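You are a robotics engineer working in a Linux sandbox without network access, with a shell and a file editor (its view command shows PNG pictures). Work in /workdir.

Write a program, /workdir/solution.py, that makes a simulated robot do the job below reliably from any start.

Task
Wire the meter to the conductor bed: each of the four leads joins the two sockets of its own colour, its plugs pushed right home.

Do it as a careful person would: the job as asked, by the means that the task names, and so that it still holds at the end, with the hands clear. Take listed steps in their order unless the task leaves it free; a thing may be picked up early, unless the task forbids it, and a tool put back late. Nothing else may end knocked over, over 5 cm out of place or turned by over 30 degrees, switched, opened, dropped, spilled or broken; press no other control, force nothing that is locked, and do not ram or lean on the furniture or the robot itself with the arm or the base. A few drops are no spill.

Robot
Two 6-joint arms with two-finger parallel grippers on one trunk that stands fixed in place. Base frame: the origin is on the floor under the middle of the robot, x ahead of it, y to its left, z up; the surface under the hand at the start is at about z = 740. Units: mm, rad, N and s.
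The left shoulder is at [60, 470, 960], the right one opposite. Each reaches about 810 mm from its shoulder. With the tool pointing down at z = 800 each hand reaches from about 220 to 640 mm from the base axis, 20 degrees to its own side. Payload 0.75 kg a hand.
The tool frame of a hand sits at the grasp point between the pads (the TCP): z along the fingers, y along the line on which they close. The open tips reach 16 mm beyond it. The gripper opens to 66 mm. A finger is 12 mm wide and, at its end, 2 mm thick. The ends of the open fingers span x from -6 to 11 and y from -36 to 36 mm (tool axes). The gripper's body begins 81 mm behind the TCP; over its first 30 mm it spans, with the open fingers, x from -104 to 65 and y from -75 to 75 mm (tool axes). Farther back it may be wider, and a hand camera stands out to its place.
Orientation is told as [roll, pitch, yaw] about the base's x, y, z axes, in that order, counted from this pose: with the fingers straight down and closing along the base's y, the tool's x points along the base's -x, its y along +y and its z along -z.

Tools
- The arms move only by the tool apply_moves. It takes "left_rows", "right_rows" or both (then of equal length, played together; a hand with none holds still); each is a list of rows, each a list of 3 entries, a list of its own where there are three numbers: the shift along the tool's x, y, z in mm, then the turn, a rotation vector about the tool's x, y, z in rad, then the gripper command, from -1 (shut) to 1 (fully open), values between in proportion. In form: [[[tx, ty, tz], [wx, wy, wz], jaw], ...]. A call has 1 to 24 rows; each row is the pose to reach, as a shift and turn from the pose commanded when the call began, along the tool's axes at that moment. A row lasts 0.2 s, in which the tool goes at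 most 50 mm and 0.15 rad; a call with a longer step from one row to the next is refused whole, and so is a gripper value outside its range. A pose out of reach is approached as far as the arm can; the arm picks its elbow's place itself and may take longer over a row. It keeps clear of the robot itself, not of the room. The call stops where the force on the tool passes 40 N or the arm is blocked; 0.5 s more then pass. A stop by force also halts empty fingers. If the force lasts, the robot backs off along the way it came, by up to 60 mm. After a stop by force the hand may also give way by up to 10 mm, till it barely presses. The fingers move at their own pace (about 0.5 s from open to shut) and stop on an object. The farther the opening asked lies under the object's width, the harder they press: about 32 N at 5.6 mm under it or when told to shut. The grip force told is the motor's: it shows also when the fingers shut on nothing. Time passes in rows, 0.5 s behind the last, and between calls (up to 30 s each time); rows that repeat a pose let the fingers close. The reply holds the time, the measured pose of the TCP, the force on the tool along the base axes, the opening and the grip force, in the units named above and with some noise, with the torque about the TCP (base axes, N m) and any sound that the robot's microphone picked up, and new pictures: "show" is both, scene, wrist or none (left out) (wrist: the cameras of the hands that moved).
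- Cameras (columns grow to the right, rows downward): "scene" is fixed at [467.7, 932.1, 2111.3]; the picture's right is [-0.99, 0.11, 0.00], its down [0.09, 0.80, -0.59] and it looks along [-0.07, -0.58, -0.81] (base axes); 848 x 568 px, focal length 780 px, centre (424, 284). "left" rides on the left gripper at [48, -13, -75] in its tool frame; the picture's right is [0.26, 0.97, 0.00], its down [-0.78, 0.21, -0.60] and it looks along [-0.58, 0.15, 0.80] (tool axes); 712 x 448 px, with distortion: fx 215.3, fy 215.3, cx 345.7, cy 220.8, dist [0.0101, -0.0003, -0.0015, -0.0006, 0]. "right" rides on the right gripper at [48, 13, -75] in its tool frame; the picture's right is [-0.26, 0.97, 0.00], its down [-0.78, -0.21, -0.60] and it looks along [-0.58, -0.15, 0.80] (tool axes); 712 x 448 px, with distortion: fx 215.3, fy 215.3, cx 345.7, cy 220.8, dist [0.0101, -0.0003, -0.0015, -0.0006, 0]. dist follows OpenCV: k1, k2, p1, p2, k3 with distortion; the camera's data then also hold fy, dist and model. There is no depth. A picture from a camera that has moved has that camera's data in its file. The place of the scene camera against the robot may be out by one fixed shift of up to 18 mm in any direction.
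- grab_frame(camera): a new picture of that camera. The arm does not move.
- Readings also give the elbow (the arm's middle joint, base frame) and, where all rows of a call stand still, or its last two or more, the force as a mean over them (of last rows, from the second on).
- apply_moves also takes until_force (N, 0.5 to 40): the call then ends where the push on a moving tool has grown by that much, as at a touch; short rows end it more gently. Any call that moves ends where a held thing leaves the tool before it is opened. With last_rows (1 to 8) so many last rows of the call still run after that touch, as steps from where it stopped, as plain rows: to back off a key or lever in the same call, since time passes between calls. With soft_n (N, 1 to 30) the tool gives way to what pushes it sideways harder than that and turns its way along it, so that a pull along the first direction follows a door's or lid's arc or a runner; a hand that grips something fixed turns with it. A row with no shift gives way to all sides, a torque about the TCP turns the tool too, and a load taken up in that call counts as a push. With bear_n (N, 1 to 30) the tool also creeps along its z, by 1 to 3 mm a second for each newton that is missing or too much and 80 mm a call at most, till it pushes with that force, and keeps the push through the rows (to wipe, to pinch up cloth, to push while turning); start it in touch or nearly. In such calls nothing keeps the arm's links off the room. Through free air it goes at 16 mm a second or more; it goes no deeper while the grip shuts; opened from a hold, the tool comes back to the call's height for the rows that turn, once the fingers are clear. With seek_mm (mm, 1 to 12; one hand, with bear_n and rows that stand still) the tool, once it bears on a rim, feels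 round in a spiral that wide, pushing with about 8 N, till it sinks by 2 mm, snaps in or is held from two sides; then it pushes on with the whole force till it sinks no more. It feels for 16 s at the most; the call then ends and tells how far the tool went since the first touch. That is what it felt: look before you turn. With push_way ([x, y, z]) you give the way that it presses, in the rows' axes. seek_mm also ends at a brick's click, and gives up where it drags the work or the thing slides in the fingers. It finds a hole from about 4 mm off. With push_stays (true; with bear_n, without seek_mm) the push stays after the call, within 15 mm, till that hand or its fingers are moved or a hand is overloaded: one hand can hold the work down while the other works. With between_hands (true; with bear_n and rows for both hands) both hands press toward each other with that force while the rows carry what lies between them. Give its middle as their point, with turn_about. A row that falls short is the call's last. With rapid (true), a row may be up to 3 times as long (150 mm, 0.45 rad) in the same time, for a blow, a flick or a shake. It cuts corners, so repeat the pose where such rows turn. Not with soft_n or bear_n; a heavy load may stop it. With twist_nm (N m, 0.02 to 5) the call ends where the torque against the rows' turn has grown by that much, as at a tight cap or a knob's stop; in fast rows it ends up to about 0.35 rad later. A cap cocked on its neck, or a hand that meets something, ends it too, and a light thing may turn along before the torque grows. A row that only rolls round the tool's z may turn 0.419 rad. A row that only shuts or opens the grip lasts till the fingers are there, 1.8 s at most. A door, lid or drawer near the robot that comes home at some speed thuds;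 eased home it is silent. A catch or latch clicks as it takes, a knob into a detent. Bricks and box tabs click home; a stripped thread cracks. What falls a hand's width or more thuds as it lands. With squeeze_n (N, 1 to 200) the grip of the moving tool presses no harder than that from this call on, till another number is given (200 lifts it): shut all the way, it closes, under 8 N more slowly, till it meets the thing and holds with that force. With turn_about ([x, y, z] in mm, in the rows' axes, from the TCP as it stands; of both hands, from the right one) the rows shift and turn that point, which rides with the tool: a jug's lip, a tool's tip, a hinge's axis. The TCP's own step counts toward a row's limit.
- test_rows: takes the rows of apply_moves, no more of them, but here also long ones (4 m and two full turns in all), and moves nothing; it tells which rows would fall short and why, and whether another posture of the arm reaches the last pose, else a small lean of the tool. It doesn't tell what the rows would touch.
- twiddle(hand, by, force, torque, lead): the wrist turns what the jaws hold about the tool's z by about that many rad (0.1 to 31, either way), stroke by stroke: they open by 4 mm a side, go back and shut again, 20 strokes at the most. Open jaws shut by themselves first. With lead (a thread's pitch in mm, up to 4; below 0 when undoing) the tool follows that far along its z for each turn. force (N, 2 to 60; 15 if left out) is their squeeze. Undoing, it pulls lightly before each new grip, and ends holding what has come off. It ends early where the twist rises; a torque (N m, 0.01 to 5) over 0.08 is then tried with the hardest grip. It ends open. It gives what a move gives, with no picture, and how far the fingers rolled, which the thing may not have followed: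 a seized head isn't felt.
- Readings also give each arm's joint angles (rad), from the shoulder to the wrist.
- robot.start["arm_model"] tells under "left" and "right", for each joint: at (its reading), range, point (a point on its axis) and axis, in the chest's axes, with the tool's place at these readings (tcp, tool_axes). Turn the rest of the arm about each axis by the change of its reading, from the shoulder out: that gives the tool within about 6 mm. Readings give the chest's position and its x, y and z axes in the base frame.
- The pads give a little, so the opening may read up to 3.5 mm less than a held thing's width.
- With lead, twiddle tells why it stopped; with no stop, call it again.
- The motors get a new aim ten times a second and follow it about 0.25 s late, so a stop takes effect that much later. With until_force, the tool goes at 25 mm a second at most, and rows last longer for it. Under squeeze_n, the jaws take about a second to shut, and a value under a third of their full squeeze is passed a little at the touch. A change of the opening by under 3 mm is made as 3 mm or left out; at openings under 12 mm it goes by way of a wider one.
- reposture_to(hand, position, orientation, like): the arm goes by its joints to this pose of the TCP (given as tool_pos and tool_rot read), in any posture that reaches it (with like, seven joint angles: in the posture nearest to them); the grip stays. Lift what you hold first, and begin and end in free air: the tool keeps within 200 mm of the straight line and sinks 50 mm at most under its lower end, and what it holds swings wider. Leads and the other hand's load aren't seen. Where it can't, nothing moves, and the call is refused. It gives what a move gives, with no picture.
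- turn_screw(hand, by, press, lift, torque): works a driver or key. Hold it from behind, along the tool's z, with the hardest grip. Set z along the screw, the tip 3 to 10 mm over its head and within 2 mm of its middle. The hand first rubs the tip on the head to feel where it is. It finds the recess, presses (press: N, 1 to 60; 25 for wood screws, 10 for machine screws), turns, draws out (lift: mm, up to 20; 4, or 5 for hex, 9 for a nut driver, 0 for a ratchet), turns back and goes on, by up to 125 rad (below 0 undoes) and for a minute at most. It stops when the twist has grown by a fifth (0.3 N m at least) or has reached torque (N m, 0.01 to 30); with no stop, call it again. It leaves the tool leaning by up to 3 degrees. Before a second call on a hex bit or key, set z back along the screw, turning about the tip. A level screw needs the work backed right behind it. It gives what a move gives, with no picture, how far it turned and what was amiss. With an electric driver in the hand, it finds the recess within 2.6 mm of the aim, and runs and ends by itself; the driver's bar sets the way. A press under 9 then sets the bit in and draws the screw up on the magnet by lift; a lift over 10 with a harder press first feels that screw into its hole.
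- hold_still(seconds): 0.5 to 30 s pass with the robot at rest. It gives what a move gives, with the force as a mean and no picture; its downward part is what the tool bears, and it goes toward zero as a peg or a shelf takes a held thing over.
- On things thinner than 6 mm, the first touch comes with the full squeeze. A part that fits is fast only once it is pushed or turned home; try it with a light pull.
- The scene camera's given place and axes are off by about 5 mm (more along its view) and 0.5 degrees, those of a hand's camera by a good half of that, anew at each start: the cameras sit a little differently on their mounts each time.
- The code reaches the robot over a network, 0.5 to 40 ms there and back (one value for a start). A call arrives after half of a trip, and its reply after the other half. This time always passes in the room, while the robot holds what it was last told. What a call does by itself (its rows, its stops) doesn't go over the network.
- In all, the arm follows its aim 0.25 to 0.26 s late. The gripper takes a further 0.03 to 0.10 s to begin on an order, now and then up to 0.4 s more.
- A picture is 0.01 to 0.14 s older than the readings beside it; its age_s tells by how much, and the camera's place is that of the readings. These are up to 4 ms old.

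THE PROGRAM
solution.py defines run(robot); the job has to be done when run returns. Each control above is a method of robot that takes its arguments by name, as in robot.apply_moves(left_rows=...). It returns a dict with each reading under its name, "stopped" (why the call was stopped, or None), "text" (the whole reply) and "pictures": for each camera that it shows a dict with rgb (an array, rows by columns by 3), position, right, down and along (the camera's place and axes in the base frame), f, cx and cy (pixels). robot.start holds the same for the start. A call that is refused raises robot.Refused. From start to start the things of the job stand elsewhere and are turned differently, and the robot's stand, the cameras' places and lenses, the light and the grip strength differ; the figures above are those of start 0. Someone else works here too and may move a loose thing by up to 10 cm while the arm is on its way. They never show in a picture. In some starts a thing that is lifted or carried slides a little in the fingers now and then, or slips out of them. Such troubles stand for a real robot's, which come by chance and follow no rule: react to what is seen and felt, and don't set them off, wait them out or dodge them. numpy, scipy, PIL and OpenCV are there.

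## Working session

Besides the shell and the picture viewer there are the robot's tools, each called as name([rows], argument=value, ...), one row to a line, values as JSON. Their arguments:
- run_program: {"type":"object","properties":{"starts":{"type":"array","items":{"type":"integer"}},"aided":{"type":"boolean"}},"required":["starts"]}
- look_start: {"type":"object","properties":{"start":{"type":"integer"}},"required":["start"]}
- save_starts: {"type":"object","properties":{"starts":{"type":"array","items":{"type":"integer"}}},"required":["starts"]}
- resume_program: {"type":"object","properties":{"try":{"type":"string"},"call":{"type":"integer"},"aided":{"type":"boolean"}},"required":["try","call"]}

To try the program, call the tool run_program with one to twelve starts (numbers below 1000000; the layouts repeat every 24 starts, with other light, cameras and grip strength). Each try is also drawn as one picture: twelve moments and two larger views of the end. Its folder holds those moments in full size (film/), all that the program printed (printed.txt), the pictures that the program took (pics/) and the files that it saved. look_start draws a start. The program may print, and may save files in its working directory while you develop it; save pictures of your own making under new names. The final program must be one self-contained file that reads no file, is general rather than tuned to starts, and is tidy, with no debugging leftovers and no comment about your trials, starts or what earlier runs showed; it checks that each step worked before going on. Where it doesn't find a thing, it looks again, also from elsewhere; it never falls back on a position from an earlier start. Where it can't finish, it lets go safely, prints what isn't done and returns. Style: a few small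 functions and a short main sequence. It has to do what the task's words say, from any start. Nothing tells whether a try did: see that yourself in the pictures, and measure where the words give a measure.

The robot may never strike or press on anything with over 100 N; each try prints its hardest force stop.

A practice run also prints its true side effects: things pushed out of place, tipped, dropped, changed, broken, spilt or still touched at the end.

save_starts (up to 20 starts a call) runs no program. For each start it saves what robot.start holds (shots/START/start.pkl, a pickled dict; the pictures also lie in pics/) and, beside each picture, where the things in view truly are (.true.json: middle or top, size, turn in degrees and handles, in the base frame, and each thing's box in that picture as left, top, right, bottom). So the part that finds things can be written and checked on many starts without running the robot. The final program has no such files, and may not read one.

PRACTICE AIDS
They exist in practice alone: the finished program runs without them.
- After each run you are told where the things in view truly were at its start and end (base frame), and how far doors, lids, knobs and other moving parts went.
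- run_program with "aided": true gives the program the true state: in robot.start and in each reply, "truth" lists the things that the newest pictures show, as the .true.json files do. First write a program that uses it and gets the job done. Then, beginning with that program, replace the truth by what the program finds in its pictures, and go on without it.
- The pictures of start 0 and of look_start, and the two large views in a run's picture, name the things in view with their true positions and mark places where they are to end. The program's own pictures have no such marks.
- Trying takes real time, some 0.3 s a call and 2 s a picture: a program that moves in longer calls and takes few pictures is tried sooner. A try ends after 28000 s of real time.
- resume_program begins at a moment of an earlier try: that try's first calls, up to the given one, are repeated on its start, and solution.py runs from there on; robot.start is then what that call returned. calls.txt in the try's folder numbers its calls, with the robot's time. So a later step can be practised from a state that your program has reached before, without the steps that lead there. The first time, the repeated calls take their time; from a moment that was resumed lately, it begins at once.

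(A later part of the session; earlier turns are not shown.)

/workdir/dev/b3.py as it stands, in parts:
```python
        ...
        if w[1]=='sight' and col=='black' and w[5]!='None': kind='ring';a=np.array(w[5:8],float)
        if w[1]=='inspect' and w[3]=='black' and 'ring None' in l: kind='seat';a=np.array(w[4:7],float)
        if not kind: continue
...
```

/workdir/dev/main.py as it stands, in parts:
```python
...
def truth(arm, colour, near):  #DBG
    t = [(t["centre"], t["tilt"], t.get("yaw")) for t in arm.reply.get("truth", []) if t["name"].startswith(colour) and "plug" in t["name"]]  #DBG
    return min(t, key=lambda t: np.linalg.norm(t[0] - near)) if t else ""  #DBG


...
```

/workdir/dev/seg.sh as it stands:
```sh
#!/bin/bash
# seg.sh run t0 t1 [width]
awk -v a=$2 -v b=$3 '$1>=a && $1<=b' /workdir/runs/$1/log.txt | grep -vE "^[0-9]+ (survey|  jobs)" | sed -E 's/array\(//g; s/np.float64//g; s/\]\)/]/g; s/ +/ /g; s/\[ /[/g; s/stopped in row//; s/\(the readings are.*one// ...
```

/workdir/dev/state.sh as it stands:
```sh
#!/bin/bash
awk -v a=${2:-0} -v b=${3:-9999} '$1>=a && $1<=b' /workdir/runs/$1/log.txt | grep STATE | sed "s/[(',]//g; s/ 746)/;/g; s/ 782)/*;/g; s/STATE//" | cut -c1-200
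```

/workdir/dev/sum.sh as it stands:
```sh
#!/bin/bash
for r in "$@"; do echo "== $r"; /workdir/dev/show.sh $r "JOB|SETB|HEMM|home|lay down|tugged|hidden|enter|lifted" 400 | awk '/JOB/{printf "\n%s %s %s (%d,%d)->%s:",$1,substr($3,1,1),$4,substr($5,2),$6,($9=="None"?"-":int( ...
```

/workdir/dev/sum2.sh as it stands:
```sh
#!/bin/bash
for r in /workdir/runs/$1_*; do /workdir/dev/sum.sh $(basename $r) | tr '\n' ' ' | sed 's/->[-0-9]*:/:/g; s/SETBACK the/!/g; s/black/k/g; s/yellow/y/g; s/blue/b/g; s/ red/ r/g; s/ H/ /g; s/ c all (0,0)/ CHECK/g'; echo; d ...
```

run_program(starts=[53,73,77,81,82,83,84,85,86,87,88,89], aided=true)

```text
start 53: the program ran to its end; ended at 761 s after 373 calls; force stops 0; side effects: none; picture: runs/046_start53/film.png
truly, at the start (base frame, mm): blue meter lead middle [409.0, 288.0, 743.0]; blue banana plug middle [441.0, 132.0, 746.0], turned 115.0 degrees; blue banana plug middle [491.0, 152.0, 746.0], turned 161.0 degrees; red meter lead middle [343.0, 135.0, 743.0]; red banana plug middle [267.0, -5.0, 746.0], turned 63.0 degrees; red banana plug middle [318.0, -22.0, 746.0], turned 59.0 degrees; black meter lead middle [465.0, -328.0, 743.0]; black banana plug middle [384.0, -197.0, 746.0], turned 14.0 degrees; black banana plug middle [430.0, -170.0, 746.0], turned -101.0 degrees; yellow meter lead middle [350.0, -196.0, 743.0]; yellow banana plug middle [372.0, -54.0, 746.0], turned -35.0 degrees; yellow banana plug middle [426.0, -53.0, 746.0], turned -120.0 degrees
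truly, at the end (base frame, mm): blue meter lead middle [421.0, -133.0, 764.0]; blue banana plug middle [517.0, -280.0, 782.0], turned -92.0 degrees; blue banana plug middle [517.0, -75.0, 782.0], turned 107.0 degrees; red meter lead middle [429.0, 84.0, 770.0]; red banana plug middle [517.0, 279.0, 782.0], turned -90.0 degrees; red banana plug middle [517.0, 25.0, 782.0], turned 93.0 degrees; black meter lead middle [402.0, -253.0, 755.0]; black banana plug middle [517.0, -380.0, 782.0], turned 92.0 degrees; black banana plug middle [517.0, -125.0, 782.0], turned 137.0 degrees; yellow meter lead middle [375.0, 80.0, 754.0]; yellow banana plug middle [517.0, 180.0, 782.0], turned 90.0 degrees; yellow banana plug middle [517.0, -25.0, 782.0], turned -94.0 degrees

start 73: the program ran to its end; ended at 683 s after 350 calls; force stops 4, the hardest at 40 N; side effects: none; picture: runs/046_start73/film.png
truly, at the start (base frame, mm): blue meter lead middle [289.0, 219.0, 747.0]; blue banana plug middle [351.0, 75.0, 746.0], turned -44.0 degrees; blue banana plug middle [396.0, 104.0, 746.0], turned 179.0 degrees; red meter lead middle [333.0, 288.0, 743.0]; red banana plug middle [246.0, 155.0, 746.0], turned 38.0 degrees; red banana plug middle [295.0, 134.0, 746.0], turned 131.0 degrees; black meter lead middle [433.0, -275.0, 743.0]; black banana plug middle [353.0, -148.0, 746.0], turned -3.0 degrees; black banana plug middle [397.0, -117.0, 746.0], turned -102.0 degrees; yellow meter lead middle [234.0, -146.0, 743.0]; yellow banana plug middle [247.0, 13.0, 746.0], turned -78.0 degrees; yellow banana plug middle [299.0, -1.0, 746.0], turned -44.0 degrees
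truly, at the end (base frame, mm): blue meter lead middle [376.0, 0.0, 767.0]; blue banana plug middle [467.0, -180.0, 782.0], turned -91.0 degrees; blue banana plug middle [467.0, 25.0, 782.0], turned -104.0 degrees; red meter lead middle [386.0, 204.0, 762.0]; red banana plug middle [467.0, 380.0, 782.0], turned -93.0 degrees; red banana plug middle [467.0, 125.0, 782.0], turned -103.0 degrees; black meter lead middle [332.0, -160.0, 766.0]; black banana plug middle [467.0, -25.0, 782.0], turned -27.0 degrees; black banana plug middle [467.0, -280.0, 782.0], turned 94.0 degrees; yellow meter lead middle [321.0, 178.0, 755.0]; yellow banana plug middle [467.0, 280.0, 782.0], turned -102.0 degrees; yellow banana plug middle [467.0, 75.0, 782.0], turned -103.0 degrees

start 77: the program ran to its end; ended at 763 s after 378 calls; force stops 2, the hardest at 40 N; side effects: none; picture: runs/046_start77/film.png
truly, at the start (base frame, mm): blue meter lead middle [409.0, 288.0, 743.0]; blue banana plug middle [441.0, 132.0, 746.0], turned 115.0 degrees; blue banana plug middle [491.0, 152.0, 746.0], turned 161.0 degrees; red meter lead middle [343.0, 135.0, 743.0]; red banana plug middle [267.0, -5.0, 746.0], turned 63.0 degrees; red banana plug middle [318.0, -22.0, 746.0], turned 59.0 degrees; black meter lead middle [465.0, -328.0, 743.0]; black banana plug middle [384.0, -197.0, 746.0], turned 14.0 degrees; black banana plug middle [430.0, -170.0, 746.0], turned -101.0 degrees; yellow meter lead middle [350.0, -196.0, 743.0]; yellow banana plug middle [372.0, -54.0, 746.0], turned -35.0 degrees; yellow banana plug middle [426.0, -53.0, 746.0], turned -120.0 degrees
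truly, at the end (base frame, mm): blue meter lead middle [431.0, -103.0, 774.0]; blue banana plug middle [517.0, -280.0, 782.0], turned -91.0 degrees; blue banana plug middle [517.0, -75.0, 782.0], turned 103.0 degrees; red meter lead middle [419.0, 91.0, 766.0]; red banana plug middle [517.0, 280.0, 782.0], turned -90.0 degrees; red banana plug middle [517.0, 25.0, 782.0], turned 98.0 degrees; black meter lead middle [383.0, -263.0, 765.0]; black banana plug middle [517.0, -380.0, 782.0], turned 89.0 degrees; black banana plug middle [517.0, -125.0, 782.0], turned 96.0 degrees; yellow meter lead middle [426.0, 80.0, 766.0]; yellow banana plug middle [517.0, 180.0, 782.0], turned 89.0 degrees; yellow banana plug middle [517.0, -25.0, 782.0], turned -98.0 degrees

start 81: the program ran to its end; ended at 985 s after 486 calls; force stops 2, the hardest at 40 N; side effects: none; picture: runs/046_start81/film.png
truly, at the start (base frame, mm): blue meter lead middle [500.0, 289.0, 743.0]; blue banana plug middle [450.0, 162.0, 746.0], turned -13.0 degrees; blue banana plug middle [492.0, 128.0, 746.0], turned 132.0 degrees; red meter lead middle [244.0, 251.0, 743.0]; red banana plug middle [253.0, 92.0, 746.0], turned 94.0 degrees; red banana plug middle [306.0, 104.0, 746.0], turned 91.0 degrees; black meter lead middle [483.0, -148.0, 743.0]; black banana plug middle [414.0, -16.0, 746.0], turned 2.0 degrees; black banana plug middle [460.0, 12.0, 746.0], turned -108.0 degrees; yellow meter lead middle [259.0, -225.0, 743.0]; yellow banana plug middle [237.0, -67.0, 746.0], turned -66.0 degrees; yellow banana plug middle [291.0, -69.0, 746.0], turned -32.0 degrees
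truly, at the end (base frame, mm): blue meter lead middle [393.0, -119.0, 755.0]; blue banana plug middle [517.0, -25.0, 782.0], turned 90.0 degrees; blue banana plug middle [517.0, -230.0, 782.0], turned 101.0 degrees; red meter lead middle [399.0, 204.0, 757.0]; red banana plug middle [517.0, 330.0, 782.0], turned -90.0 degrees; red banana plug middle [517.0, 75.0, 782.0], turned -93.0 degrees; black meter lead middle [378.0, -198.0, 754.0]; black banana plug middle [517.0, -75.0, 782.0], turned -97.0 degrees; black banana plug middle [517.0, -330.0, 782.0], turned 90.0 degrees; yellow meter lead middle [388.0, 123.0, 760.0]; yellow banana plug middle [517.0, 25.0, 782.0], turned 91.0 degrees; yellow banana plug middle [517.0, 230.0, 782.0], turned -100.0 degrees

start 82: the program ran to its end; ended at 817 s after 407 calls; force stops 1, the hardest at 40 N; side effects: none; picture: runs/046_start82/film.png
truly, at the start (base frame, mm): blue meter lead middle [345.0, 146.0, 743.0]; blue banana plug middle [325.0, -15.0, 746.0], turned 43.0 degrees; blue banana plug middle [374.0, 7.0, 746.0], turned 178.0 degrees; red meter lead middle [291.0, 216.0, 743.0]; red banana plug middle [243.0, 64.0, 746.0], turned 73.0 degrees; red banana plug middle [297.0, 57.0, 746.0], turned 69.0 degrees; black meter lead middle [410.0, -199.0, 743.0]; black banana plug middle [391.0, -90.0, 746.0], turned -9.0 degrees; black banana plug middle [433.0, -56.0, 746.0], turned -64.0 degrees; yellow meter lead middle [351.0, -313.0, 743.0]; yellow banana plug middle [331.0, -156.0, 746.0], turned -66.0 degrees; yellow banana plug middle [385.0, -158.0, 746.0], turned -17.0 degrees
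truly, at the end (base frame, mm): blue meter lead middle [393.0, -111.0, 762.0]; blue banana plug middle [517.0, -25.0, 782.0], turned -91.0 degrees; blue banana plug middle [517.0, -230.0, 782.0], turned 109.0 degrees; red meter lead middle [402.0, 206.0, 757.0]; red banana plug middle [517.0, 330.0, 782.0], turned 85.0 degrees; red banana plug middle [517.0, 75.0, 782.0], turned 84.0 degrees; black meter lead middle [397.0, -166.0, 754.0]; black banana plug middle [517.0, -75.0, 782.0], turned 96.0 degrees; black banana plug middle [517.0, -330.0, 782.0], turned -89.0 degrees; yellow meter lead middle [401.0, 64.0, 757.0]; yellow banana plug middle [517.0, 230.0, 782.0], turned 91.0 degrees; yellow banana plug middle [517.0, 25.0, 782.0], turned -89.0 degrees

start 83: the program ran to its end; ended at 941 s after 450 calls; force stops 2, the hardest at 40 N; side effects: none; picture: runs/046_start83/film.png
truly, at the start (base frame, mm): blue meter lead middle [401.0, 219.0, 743.0]; blue banana plug middle [465.0, 73.0, 746.0], turned 19.0 degrees; blue banana plug middle [510.0, 103.0, 746.0], turned -167.0 degrees; red meter lead middle [375.0, 210.0, 745.0]; red banana plug middle [272.0, 88.0, 746.0], turned -36.0 degrees; red banana plug middle [316.0, 63.0, 746.0], turned -23.0 degrees; black meter lead middle [515.0, -270.0, 783.0]; black banana plug middle [407.0, -174.0, 746.0], turned -140.0 degrees; black banana plug middle [451.0, -142.0, 746.0], turned 23.0 degrees; yellow meter lead middle [339.0, -199.0, 743.0]; yellow banana plug middle [339.0, -40.0, 746.0], turned -87.0 degrees; yellow banana plug middle [392.0, -50.0, 746.0], turned -37.0 degrees
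truly, at the end (base frame, mm): blue meter lead middle [486.0, -96.0, 780.0]; blue banana plug middle [517.0, -280.0, 782.0], turned -82.0 degrees; blue banana plug middle [517.0, -75.0, 782.0], turned -9.0 degrees; red meter lead middle [460.0, 121.0, 773.0]; red banana plug middle [517.0, 25.0, 782.0], turned 95.0 degrees; red banana plug middle [517.0, 279.0, 782.0], turned -97.0 degrees; black meter lead middle [400.0, -251.0, 770.0]; black banana plug middle [517.0, -380.0, 782.0], turned 92.0 degrees; black banana plug middle [511.0, -125.0, 782.0], turned -90.0 degrees; yellow meter lead middle [371.0, 73.0, 756.0]; yellow banana plug middle [517.0, 180.0, 782.0], turned 104.0 degrees; yellow banana plug middle [517.0, -25.0, 782.0], turned -91.0 degrees

start 84: the program ran to its end; ended at 858 s after 420 calls; force stops 1, the hardest at 40 N; side effects: none; picture: runs/046_start84/film.png
truly, at the start (base frame, mm): blue meter lead middle [327.0, 162.0, 743.0]; blue banana plug middle [319.0, 3.0, 746.0], turned 51.0 degrees; blue banana plug middle [372.0, 10.0, 746.0], turned 176.0 degrees; red meter lead middle [319.0, 291.0, 743.0]; red banana plug middle [264.0, 136.0, 746.0], turned 99.0 degrees; red banana plug middle [310.0, 140.0, 746.0], turned -148.0 degrees; black meter lead middle [474.0, -108.0, 743.0]; black banana plug middle [420.0, 37.0, 746.0], turned -29.0 degrees; black banana plug middle [471.0, 54.0, 746.0], turned -112.0 degrees; yellow meter lead middle [302.0, -259.0, 743.0]; yellow banana plug middle [251.0, -109.0, 746.0], turned -55.0 degrees; yellow banana plug middle [304.0, -100.0, 746.0], turned -21.0 degrees
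truly, at the end (base frame, mm): blue meter lead middle [395.0, -72.0, 757.0]; blue banana plug middle [517.0, -230.0, 782.0], turned -95.0 degrees; blue banana plug middle [517.0, -25.0, 782.0], turned -98.0 degrees; red meter lead middle [398.0, 205.0, 756.0]; red banana plug middle [517.0, 330.0, 782.0], turned -92.0 degrees; red banana plug middle [517.0, 75.0, 782.0], turned 98.0 degrees; black meter lead middle [378.0, -194.0, 756.0]; black banana plug middle [517.0, -75.0, 782.0], turned -90.0 degrees; black banana plug middle [517.0, -330.0, 782.0], turned 92.0 degrees; yellow meter lead middle [406.0, 96.0, 763.0]; yellow banana plug middle [517.0, 25.0, 782.0], turned -91.0 degrees; yellow banana plug middle [517.0, 230.0, 782.0], turned 91.0 degrees

start 85: the program ran to its end; ended at 958 s after 472 calls; force stops 1, the hardest at 40 N; side effects: none; picture: runs/046_start85/film.png
truly, at the start (base frame, mm): blue meter lead middle [473.0, 243.0, 743.0]; blue banana plug middle [387.0, 118.0, 746.0], turned 54.0 degrees; blue banana plug middle [431.0, 86.0, 746.0], turned 91.0 degrees; red meter lead middle [280.0, 163.0, 743.0]; red banana plug middle [323.0, 10.0, 746.0], turned 107.0 degrees; red banana plug middle [372.0, 33.0, 746.0], turned 103.0 degrees; black meter lead middle [400.0, -254.0, 743.0]; black banana plug middle [370.0, -97.0, 746.0], turned -45.0 degrees; black banana plug middle [424.0, -97.0, 746.0], turned -132.0 degrees; yellow meter lead middle [239.0, -226.0, 743.0]; yellow banana plug middle [252.0, -67.0, 746.0], turned -80.0 degrees; yellow banana plug middle [304.0, -81.0, 746.0], turned -44.0 degrees
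truly, at the end (base frame, mm): blue meter lead middle [383.0, -98.0, 765.0]; blue banana plug middle [517.0, -230.0, 782.0], turned 90.0 degrees; blue banana plug middle [517.0, -25.0, 782.0], turned 89.0 degrees; red meter lead middle [397.0, 203.0, 763.0]; red banana plug middle [517.0, 330.0, 782.0], turned -90.0 degrees; red banana plug middle [517.0, 75.0, 782.0], turned 91.0 degrees; black meter lead middle [377.0, -211.0, 765.0]; black banana plug middle [517.0, -75.0, 782.0], turned 89.0 degrees; black banana plug middle [517.0, -330.0, 782.0], turned 99.0 degrees; yellow meter lead middle [384.0, 108.0, 760.0]; yellow banana plug middle [517.0, 25.0, 782.0], turned 95.0 degrees; yellow banana plug middle [517.0, 230.0, 782.0], turned 74.0 degrees

start 86: the program ran to its end; ended at 758 s after 372 calls; force stops 0; side effects: none; picture: runs/046_start86/film.png
truly, at the start (base frame, mm): blue meter lead middle [478.0, 104.0, 742.0]; blue banana plug middle [430.0, -42.0, 746.0], turned -2.0 degrees; blue banana plug middle [481.0, -57.0, 746.0], turned 12.0 degrees; red meter lead middle [371.0, 204.0, 743.0]; red banana plug middle [287.0, 68.0, 746.0], turned 59.0 degrees; red banana plug middle [337.0, 48.0, 746.0], turned 56.0 degrees; black meter lead middle [306.0, -198.0, 743.0]; black banana plug middle [321.0, -40.0, 746.0], turned -60.0 degrees; black banana plug middle [373.0, -54.0, 746.0], turned -148.0 degrees; yellow meter lead middle [447.0, -421.0, 743.0]; yellow banana plug middle [394.0, -271.0, 746.0], turned -55.0 degrees; yellow banana plug middle [448.0, -262.0, 746.0], turned -20.0 degrees
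truly, at the end (base frame, mm): blue meter lead middle [404.0, -146.0, 760.0]; blue banana plug middle [517.0, -75.0, 782.0], turned 91.0 degrees; blue banana plug middle [517.0, -280.0, 782.0], turned 91.0 degrees; red meter lead middle [402.0, 154.0, 755.0]; red banana plug middle [517.0, 280.0, 782.0], turned -139.0 degrees; red banana plug middle [517.0, 25.0, 782.0], turned 92.0 degrees; black meter lead middle [402.0, -253.0, 763.0]; black banana plug middle [517.0, -125.0, 782.0], turned -93.0 degrees; black banana plug middle [517.0, -380.0, 782.0], turned 90.0 degrees; yellow meter lead middle [398.0, 20.0, 757.0]; yellow banana plug middle [517.0, 180.0, 782.0], turned 91.0 degrees; yellow banana plug middle [517.0, -25.0, 782.0], turned -90.0 degrees

start 87: the program ran to its end; ended at 1024 s after 503 calls; force stops 3, the hardest at 40 N; side effects: none; picture: runs/046_start87/film.png
truly, at the start (base frame, mm): blue meter lead middle [419.0, 332.0, 743.0]; blue banana plug middle [437.0, 174.0, 746.0], turned 105.0 degrees; blue banana plug middle [489.0, 189.0, 746.0], turned 157.0 degrees; red meter lead middle [379.0, 210.0, 743.0]; red banana plug middle [341.0, 75.0, 746.0], turned -5.0 degrees; red banana plug middle [388.0, 49.0, 746.0], turned 115.0 degrees; black meter lead middle [438.0, -202.0, 743.0]; black banana plug middle [423.0, -44.0, 746.0], turned -50.0 degrees; black banana plug middle [477.0, -48.0, 746.0], turned -137.0 degrees; yellow meter lead middle [316.0, -294.0, 743.0]; yellow banana plug middle [342.0, -137.0, 746.0], turned -83.0 degrees; yellow banana plug middle [393.0, -155.0, 746.0], turned -49.0 degrees
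truly, at the end (base frame, mm): blue meter lead middle [372.0, -119.0, 756.0]; blue banana plug middle [517.0, -25.0, 782.0], turned -90.0 degrees; blue banana plug middle [517.0, -230.0, 782.0], turned 90.0 degrees; red meter lead middle [384.0, 200.0, 773.0]; red banana plug middle [517.0, 75.0, 782.0], turned -52.0 degrees; red banana plug middle [517.0, 330.0, 782.0], turned -92.0 degrees; black meter lead middle [391.0, -163.0, 763.0]; black banana plug middle [517.0, -75.0, 782.0], turned 72.0 degrees; black banana plug middle [517.0, -330.0, 782.0], turned 90.0 degrees; yellow meter lead middle [426.0, 60.0, 775.0]; yellow banana plug middle [517.0, 25.0, 782.0], turned -91.0 degrees; yellow banana plug middle [517.0, 230.0, 782.0], turned 91.0 degrees

start 88: the program ran to its end; ended at 834 s after 419 calls; force stops 0; side effects: none; picture: runs/046_start88/film.png
truly, at the start (base frame, mm): blue meter lead middle [316.0, 183.0, 743.0]; blue banana plug middle [386.0, 37.0, 746.0], turned 59.0 degrees; blue banana plug middle [431.0, 73.0, 746.0], turned -114.0 degrees; red meter lead middle [366.0, 223.0, 744.0]; red banana plug middle [257.0, 108.0, 746.0], turned -121.0 degrees; red banana plug middle [302.0, 76.0, 746.0], turned -124.0 degrees; black meter lead middle [479.0, -297.0, 743.0]; black banana plug middle [401.0, -171.0, 746.0], turned 6.0 degrees; black banana plug middle [445.0, -138.0, 746.0], turned -104.0 degrees; yellow meter lead middle [288.0, -160.0, 743.0]; yellow banana plug middle [244.0, -7.0, 746.0], turned -58.0 degrees; yellow banana plug middle [298.0, -1.0, 746.0], turned -23.0 degrees
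truly, at the end (base frame, mm): blue meter lead middle [408.0, -141.0, 775.0]; blue banana plug middle [517.0, -230.0, 782.0], turned -88.0 degrees; blue banana plug middle [517.0, -25.0, 782.0], turned 90.0 degrees; red meter lead middle [410.0, 207.0, 757.0]; red banana plug middle [517.0, 330.0, 782.0], turned -94.0 degrees; red banana plug middle [517.0, 75.0, 782.0], turned 114.0 degrees; black meter lead middle [440.0, -201.0, 783.0]; black banana plug middle [517.0, -330.0, 782.0], turned 90.0 degrees; black banana plug middle [517.0, -75.0, 782.0], turned 97.0 degrees; yellow meter lead middle [370.0, 129.0, 756.0]; yellow banana plug middle [517.0, 230.0, 782.0], turned 97.0 degrees; yellow banana plug middle [517.0, 25.0, 782.0], turned 91.0 degrees

start 89: the program ran to its end; ended at 661 s after 334 calls; force stops 0; side effects: none; picture: runs/046_start89/film.png
truly, at the start (base frame, mm): blue meter lead middle [416.0, 217.0, 744.0]; blue banana plug middle [350.0, 75.0, 746.0], turned 150.0 degrees; blue banana plug middle [402.0, 60.0, 746.0], turned 145.0 degrees; red meter lead middle [338.0, 352.0, 743.0]; red banana plug middle [336.0, 192.0, 746.0], turned 79.0 degrees; red banana plug middle [390.0, 201.0, 746.0], turned 100.0 degrees; black meter lead middle [351.0, -293.0, 743.0]; black banana plug middle [368.0, -134.0, 746.0], turned -61.0 degrees; black banana plug middle [420.0, -149.0, 746.0], turned -149.0 degrees; yellow meter lead middle [279.0, -170.0, 743.0]; yellow banana plug middle [235.0, -17.0, 746.0], turned -58.0 degrees; yellow banana plug middle [289.0, -11.0, 746.0], turned -24.0 degrees
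truly, at the end (base frame, mm): blue meter lead middle [430.0, -180.0, 773.0]; blue banana plug middle [517.0, -230.0, 782.0], turned 94.0 degrees; blue banana plug middle [517.0, -25.0, 782.0], turned 91.0 degrees; red meter lead middle [398.0, 205.0, 756.0]; red banana plug middle [517.0, 330.0, 782.0], turned -92.0 degrees; red banana plug middle [517.0, 75.0, 782.0], turned -178.0 degrees; black meter lead middle [421.0, -153.0, 760.0]; black banana plug middle [517.0, -330.0, 782.0], turned 93.0 degrees; black banana plug middle [517.0, -75.0, 782.0], turned 107.0 degrees; yellow meter lead middle [409.0, 58.0, 758.0]; yellow banana plug middle [517.0, 230.0, 782.0], turned 91.0 degrees; yellow banana plug middle [517.0, 25.0, 782.0], turned -92.0 degrees
```

```bash
cd /workdir; dev/sum2.sh 046 | cut -c1-1000
```

```text
== 046_start53  55 l r (265,-2): e T 122 l r (342,70): e T 177 r k (437,-158): lay 223 r k (309,-95): e T 278 l b (508,167): lay 317 r y (435,-44): e T 371 r k (448,-275): e T 425 l y (394,20): e T 483 r b (409,35): e T 543 l b (489,157): lay 573 r b (412,-35): e T 621 CHECK: F F F F F F F F 
== 046_start73  55 l r (239,150): e T 113 l b (405,111): e T 168 l y (250,21): lay 198 l y (309,48): e T 251 r k (399,-109): e T 317 l r (285,91): e T 372 r k (339,-144): e F T 450 r b (381,70): e T 500 l y (385,-24): e T 543 CHECK: F F F F F F F F 
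== 046_start77  54 l r (264,-3): e T 115 l r (345,66): e T 169 r k (431,-159): lay 215 r k (310,-95): e T 274 r k (390,-164): e T 328 l b (490,165): lay 365 r y (430,-50): e T 417 l y (425,-93): e F T 493 r b (408,38): e T 546 l b (499,174): lay 576 r b (396,-24): e T 624 CHECK: F F F F F F F F 
== 046_start81  53 l r (247,71): e T 115 l r (289,87): e T 168 r k (464,-2): lay 209 l b (492,112): EM SETBACK no piece of the cord can be gripped; 242 r k (426,-28): e e T 312 r k (366,82): e F T 394 r y (244,-70): EM ! fingers missed the cord; 448 l y (234,-71): lay 484 l y (309,43): e T 531 l y (363,-118): e T 587 l b (449,142): ! thing was lost from sight; 614 l b (477,105): EM tug 661 l b (343,50): e T 721 l b (517,80): EM^^^^ e T 806 r b (358,-233): e T 850 CHECK: F F F F F F F F 
== 046_start82  54 l r (250,60): e T 113 l r (306,53): e T 163 r b (410,-36): e T 221 r b (394,21): e T 274 r y (398,-148): e e T 342 r k (440,-49): e T 402 r y (281,-102): lay 435 l y (327,43): e T 486 r k (360,-10): ! plug is not where it was seen; 510 r k (364,5): ! plug is not where it was seen; 530 l k (372,8): EM^^^^ e T 609 r k (427,-92): e F T 678 CHECK: F F F F F F F F 
== 046_start83  55 l r (270,69): e T 117 l r (319,42): e T 173 r k (453,-136): ! move was stopped; 205 l b (518,101): ! move was stopped; 239 r y (397,-40): e T 294 l y (432,37): e T 349 l b (556,120): EM tug 392 r b (459,7): e T 443 l b (472,76): lay 475 r b (317,-64): e T 529 r k (450,-235): e T 599 r k (466,-191): EM^^^^ e T 703 r k (333,-144): e T 750 CHECK: F F F F F F F F F F 
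== 046_start84  57 l r (270,136): e T 116 r b (324,-14): e T 174 l r (320,165): e T 229 r k (473,47): EM ! place is out of reach; 267 r b (432,-24): lay 297 r b (413,-90): e e T 369 r y (248,-150): e T 417 r y (414,-142): lay 443 l y (315,48): e T 495 r k (472,69): EM tug 546 r k (291,-68): e T 601 l k (466,37): EM^^^^ e T 675 r k (334,-251): e T 720 CHECK: F F F F F F F F 
== 046_start85  55 r k (425,-67): e T 110 l r (331,32): e T 167 r y (252,-34): ! plug has shifted in the fingers; 214 r k (361,-73): e T 266 l y (418,8): e T 323 l y (366,-19): e T 377 l b (453,118): e T 441 l r (370,63): e e T 538 l b (482,58): EM^^^^ e T 643 r b (440,-102): EM^^^^ e T 717 r b (366,-149): e T 770 CHECK: F F F F F F F F F F 
== 046_start86  96 l r (287,55): e T 156 l r (343,125): e T 210 r k (329,-40): e T 272 r k (401,-48): e T 332 l b (493,-73): lay 370 r b (440,-57): e T 423 r y (464,-278): e T 476 r b (366,-218): e T 530 r y (337,-288): lay 567 l y (323,-25): e T 615 CHECK: F F F F F F F F 
== 046_start87  55 r k (494,-38): e e T 133 r k (408,-50): e T 191 l b (503,188): lay 228 l b (434,166): e T 288 l r (403,45): e F T 370 l r (328,79): e T 420 r b (485,-40): EM^^^^ e T 501 r b (346,-205): e F 555 r b (515,-246): EM^^^^ e F T 660 r y (329,-125): EM tug 698 r y (312,-59): e T 754 r y (439,-239): lay 785 l y (336,19): e T 841 r b (380,-65): e T 885 CHECK: F F F F F F F F 
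== 046_start88  55 l r (262,108): e e T 130 l b (437,72): e T 185 r b (427,69): lay 223 l r (319,115): e T 280 r b (407,-74): e F 344 r b (509,-206): e ! plug has shifted in the fingers; 395 r b (383,-194): e T 447 r k (452,-125): ! plug has shifted in the fingers; 497 l y (245,11): e T 550 l y (402,11): e T 593 r k (324,-62): e T 649 r k (285,-137): e T 692 CHECK: F F F F F F F F 
== 046_start89  56 r k (430,-161): e T 110 r k (442,-135): e T 164 r y (289,-29): e T 215 l r (342,181): e T 270 l b (405,81): e e T 338 l r (395,190): e T 386 r b (437,23): e T 466 l y (202,48): e T 519 CHECK: F F F F F F F F 
```

```bash
cd /workdir; dev/state.sh 046_start83 520 760; dev/seg.sh 046_start83 750 941 175 | grep -v STATE | sed 's/ring None//' | head -48
```

```text
529  [blu 517 -280*; blu 517 -75*; red 517 25*; red 517 279*; bla 407 -174; bla 451 -142; yel 517 180*; yel 517 -25*;]
599  [blu 517 -280*; blu 517 -75*; red 517 25*; red 517 279*; bla 517 -380*; bla 457 -201; yel 517 180*; yel 517 -25*;]
703  [blu 517 -280*; blu 517 -75*; red 517 25*; red 517 279*; bla 517 -380*; bla 325 -152; yel 517 180*; yel 517 -25*;]
750  [blu 517 -280*; blu 517 -75*; red 517 25*; red 517 279*; bla 517 -380*; bla 514 -125 783) yel 517 180*; yel 517 -25*;]
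750 JOB check all [0, 0] -> None
753 inspect right black [524.1 -376.55 784.77] seated [522.11 -377.38 785.42 -0.02 0.01 2.24 0.96 0.91]  ([517.0, -380.0, 782.0], 90, 89.0)
761 press 22 1 0.0 [502.8 -375.5 792.9] [-23.5, -0.5, 5.9] None ([517.0, -380.0, 782.0], 91, 97.0)
763 home False ([517.0, -380.0, 782.0], 91, 95.0)
766 inspect right black [524.31 -376.23 785.45] seated [523.25 -376.28 785.18 -0.01 0.01 1.14 0.98 0.91]  ([517.0, -380.0, 782.0], 91, 95.0)
768 inspect right blue [524.45 -277.03 784.75] seated [521.89 -276.35 785.7 -0.02 0.01 2.04 0.96 0.99]  ([517.0, -280.0, 782.0], 90, 11.0)
776 press 22 1 0.0 [500.3 -277.1 794.8] [-26.3, -3.3, 4.7] None ([517.0, -280.0, 782.0], 91, -28.0)
778 home False ([517.0, -280.0, 782.0], 91, -43.0)
781 inspect right blue [523.93 -275.34 785.71] seated [521.84 -275.19 784.85 -0. 0. 3.06 0.96 1. ]  ([517.0, -280.0, 782.0], 91, -43.0)
784 inspect right black [523.64 -122.95 785.41] seated [519.1 -120.57 784.52 0.05 -0. 5.98 0.92 0.91]  ([514.0, -125.0, 782.0], 89, -88.0)
792 press 22 1 0.0 [501.1 -122.8 793.7] [-16.7, 2.1, 2.5] None ([515.0, -125.0, 782.0], 89, -90.0)
796 press 25 1 0.0 [501.7 -123. 793.8] [-22.3, 0.6, 4.5] None ([515.0, -125.0, 782.0], 89, -89.0)
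800 press 28 1 0.1 [502.4 -122.8 793.9] [-31.6, -7.3, 4.1] None ([515.0, -125.0, 782.0], 89, -89.0)
802 home False ([514.0, -125.0, 782.0], 89, -88.0)
805 inspect right black [525.17 -123.23 784.5 ] seated [519.9 -122.69 785.29 0. 0.01 3.61 0.92 0.89]  ([514.0, -125.0, 782.0], 89, -88.0)
814 press 22 1 0.0 [502. -123.2 795.1] [-23.1, -2.8, 2.0] None ([515.0, -125.0, 782.0], 90, -90.0)
818 press 25 1 -0.3 [502.5 -123.3 795.1] [-26.7, -3.8, 1.6] None ([515.0, -125.0, 782.0], 90, -90.0)
822 press 28 1 -0.3 [503.7 -123.1 794.9] [-24.9, -0.1, 3.2] None ([515.0, -125.0, 782.0], 90, -91.0)
824 home False ([514.0, -125.0, 782.0], 89, -89.0)
827 inspect right black [523.52 -122.67 785.31] seated [518.88 -123.04 784.56 -0. 0. 6.22 0.92 0.88]  ([514.0, -125.0, 782.0], 89, -89.0)
835 press 22 1 0.0 [499. -123.2 793.6] [-24.0, -5.8, 0.2] None ([515.0, -125.0, 782.0], 90, -90.0)
839 press 25 1 0.1 [499.5 -123.4 793.6] [-25.3, -2.4, 2.2] None ([515.0, -125.0, 782.0], 90, -90.0)
843 press 28 1 0.1 [499.9 -123.2 793.9] [-34.5, -9.3, 1.3] None ([515.0, -125.0, 782.0], 90, -90.0)
846 home False ([512.0, -125.0, 782.0], 90, -90.0)
848 inspect right black [525.1 -122.96 784.58] seated [517.59 -122.69 785.53 -0.01 0.01 5.91 0.96 0.88]  ([512.0, -125.0, 782.0], 90, -90.0)
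850 inspect right blue [524.68 -71.79 784.59] seated [521.58 -72.26 786.13 -0.01 0. 1.55 0.9 0.96]  ([517.0, -75.0, 782.0], 90, 85.0)
858 press 22 1 0.0 [501.7 -72.3 795.9] [-27.2, -7.3, 4.7] None ([517.0, -75.0, 782.0], 91, -13.0)
861 home False ([517.0, -75.0, 782.0], 91, -17.0)
864 inspect right blue [523.14 -71.55 786.13] seated [521.76 -71.66 785.05 -0.02 -0. 2.66 0.92 0.93]  ([517.0, -75.0, 782.0], 91, -17.0)
865 inspect right yellow [523.72 -23.81 783.8 ] seated [521.88 -20.76 784.9 0.03 0. 1.91 0.9 0.83]  ([517.0, -25.0, 782.0], 90, -91.0)
874 press 22 1 0.0 [511.9 -27.2 801.7] [-11.5, 6.9, 4.2] None ([517.0, -25.0, 782.0], 90, -91.0)
877 home False ([517.0, -25.0, 782.0], 90, -91.0)
880 inspect right yellow [523.8 -22.21 784.9 ] seated [573.8 -26.99 718.55 -0.01 0.01 9.06 0.8 0.78]  ([517.0, -25.0, 782.0], 90, -92.0)
881 inspect right yellow [523.8 -22.21 784.9 ] seated [524.64 -22.24 783.35 -0. 0.01 2.31 0.96 0.78]  ([517.0, -25.0, 782.0], 90, -92.0)
891 inspect left red [520.09 18.8 785.91] seated [522.54 18.45 786.2 0. -0. -1.37 0.86 0.92]  ([517.0, 25.0, 782.0], 90, 92.0)
899 press 22 1 0.0 [499.6 21.5 795.1] [-19.4, 1.1, 6.0] None ([517.0, 24.0, 782.0], 91, 99.0)
902 home False ([517.0, 25.0, 782.0], 91, 96.0)
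905 inspect left red [521.18 18.3 786.2 ] seated [518.35 18.18 787.39 0.02 0. 1.47 0.88 0.96]  ([517.0, 25.0, 782.0], 91, 96.0)
907 inspect left yellow [522.92 173.64 785.2 ] seated [520.58 172.66 784.79 -0.01 0.01 1.97 0.98 0.99]  ([517.0, 180.0, 782.0], 90, 85.0)
916 press 22 1 0.0 [501.5 174.8 793.4] [-25.6, 4.6, 2.5] None ([517.0, 180.0, 782.0], 90, 94.0)
918 home False ([517.0, 180.0, 782.0], 90, 104.0)
921 inspect left yellow [522.58 173.3 784.8 ] seated [521.21 173.16 785.15 0.01 0.01 1.58 0.96 0.99]  ([517.0, 180.0, 782.0], 90, 104.0)
924 inspect left red [518.63 272.26 784.45] seated [519.12 273.64 786.44 0.02 0. 3.58 0.94 0.97]  ([517.0, 279.0, 782.0], 90, -92.0)
932 press 22 1 0.0 [498.7 274. 796.1] [-22.2, 2.3, 5.7] None ([517.0, 279.0, 782.0], 91, -99.0)
934 home False ([517.0, 279.0, 782.0], 91, -97.0)
937 inspect left red [522.71 272.35 786.45] seated [520.02 272.22 786.96 0. 0. 2.01 0.98 1. ]  ([517.0, 279.0, 782.0], 91, -97.0)
```

```bash
cd /workdir; python3 - <<'EOF'
import re
last=None
for l in open('runs/046_start83/truth.txt'):
    t,side,p,th=eval(l)
    k=[c for n,c,_ in th if n=='bla' and abs(c[1]+125)<4 and abs(c[2]-782)<3]
    if k and k[0][0]!=last and t>690: print(t,side,[round(v) for v in p],k); last=k[0][0]
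EOF
ls runs/046_start83/film
```

```text
728.0 right [482, -123, 794] [[494.0, -125.0, 783.0]]
729.4 right [489, -122, 794] [[501.0, -124.0, 783.0]]
730.9 right [491, -123, 794] [[502.0, -125.0, 783.0]]
732.4 right [495, -124, 794] [[507.0, -126.0, 782.0]]
733.9 right [499, -124, 795] [[510.0, -126.0, 783.0]]
737.8 right [503, -124, 794] [[514.0, -125.0, 782.0]]
741.8 right [505, -124, 794] [[515.0, -125.0, 783.0]]
745.7 right [505, -124, 794] [[514.0, -125.0, 783.0]]
791.9 right [501, -123, 794] [[515.0, -125.0, 782.0]]
802.2 right [502, -122, 794] [[514.0, -125.0, 782.0]]
813.9 right [502, -123, 795] [[515.0, -125.0, 782.0]]
822.9 right [503, -123, 795] [[514.0, -125.0, 782.0]]
835.2 right [499, -123, 794] [[515.0, -125.0, 782.0]]
844.2 right [499, -123, 794] [[514.0, -125.0, 782.0]]
845.5 right [499, -123, 794] [[512.0, -125.0, 782.0]]
878.4 right [491, -35, 832] [[511.0, -125.0, 782.0]]
00_0s.png
01_49s.png
02_103s.png
03_162s.png
04_239s.png
05_349s.png
06_475s.png
07_558s.png
08_640s.png
09_696s.png
10_792s.png
11_941s.png
```

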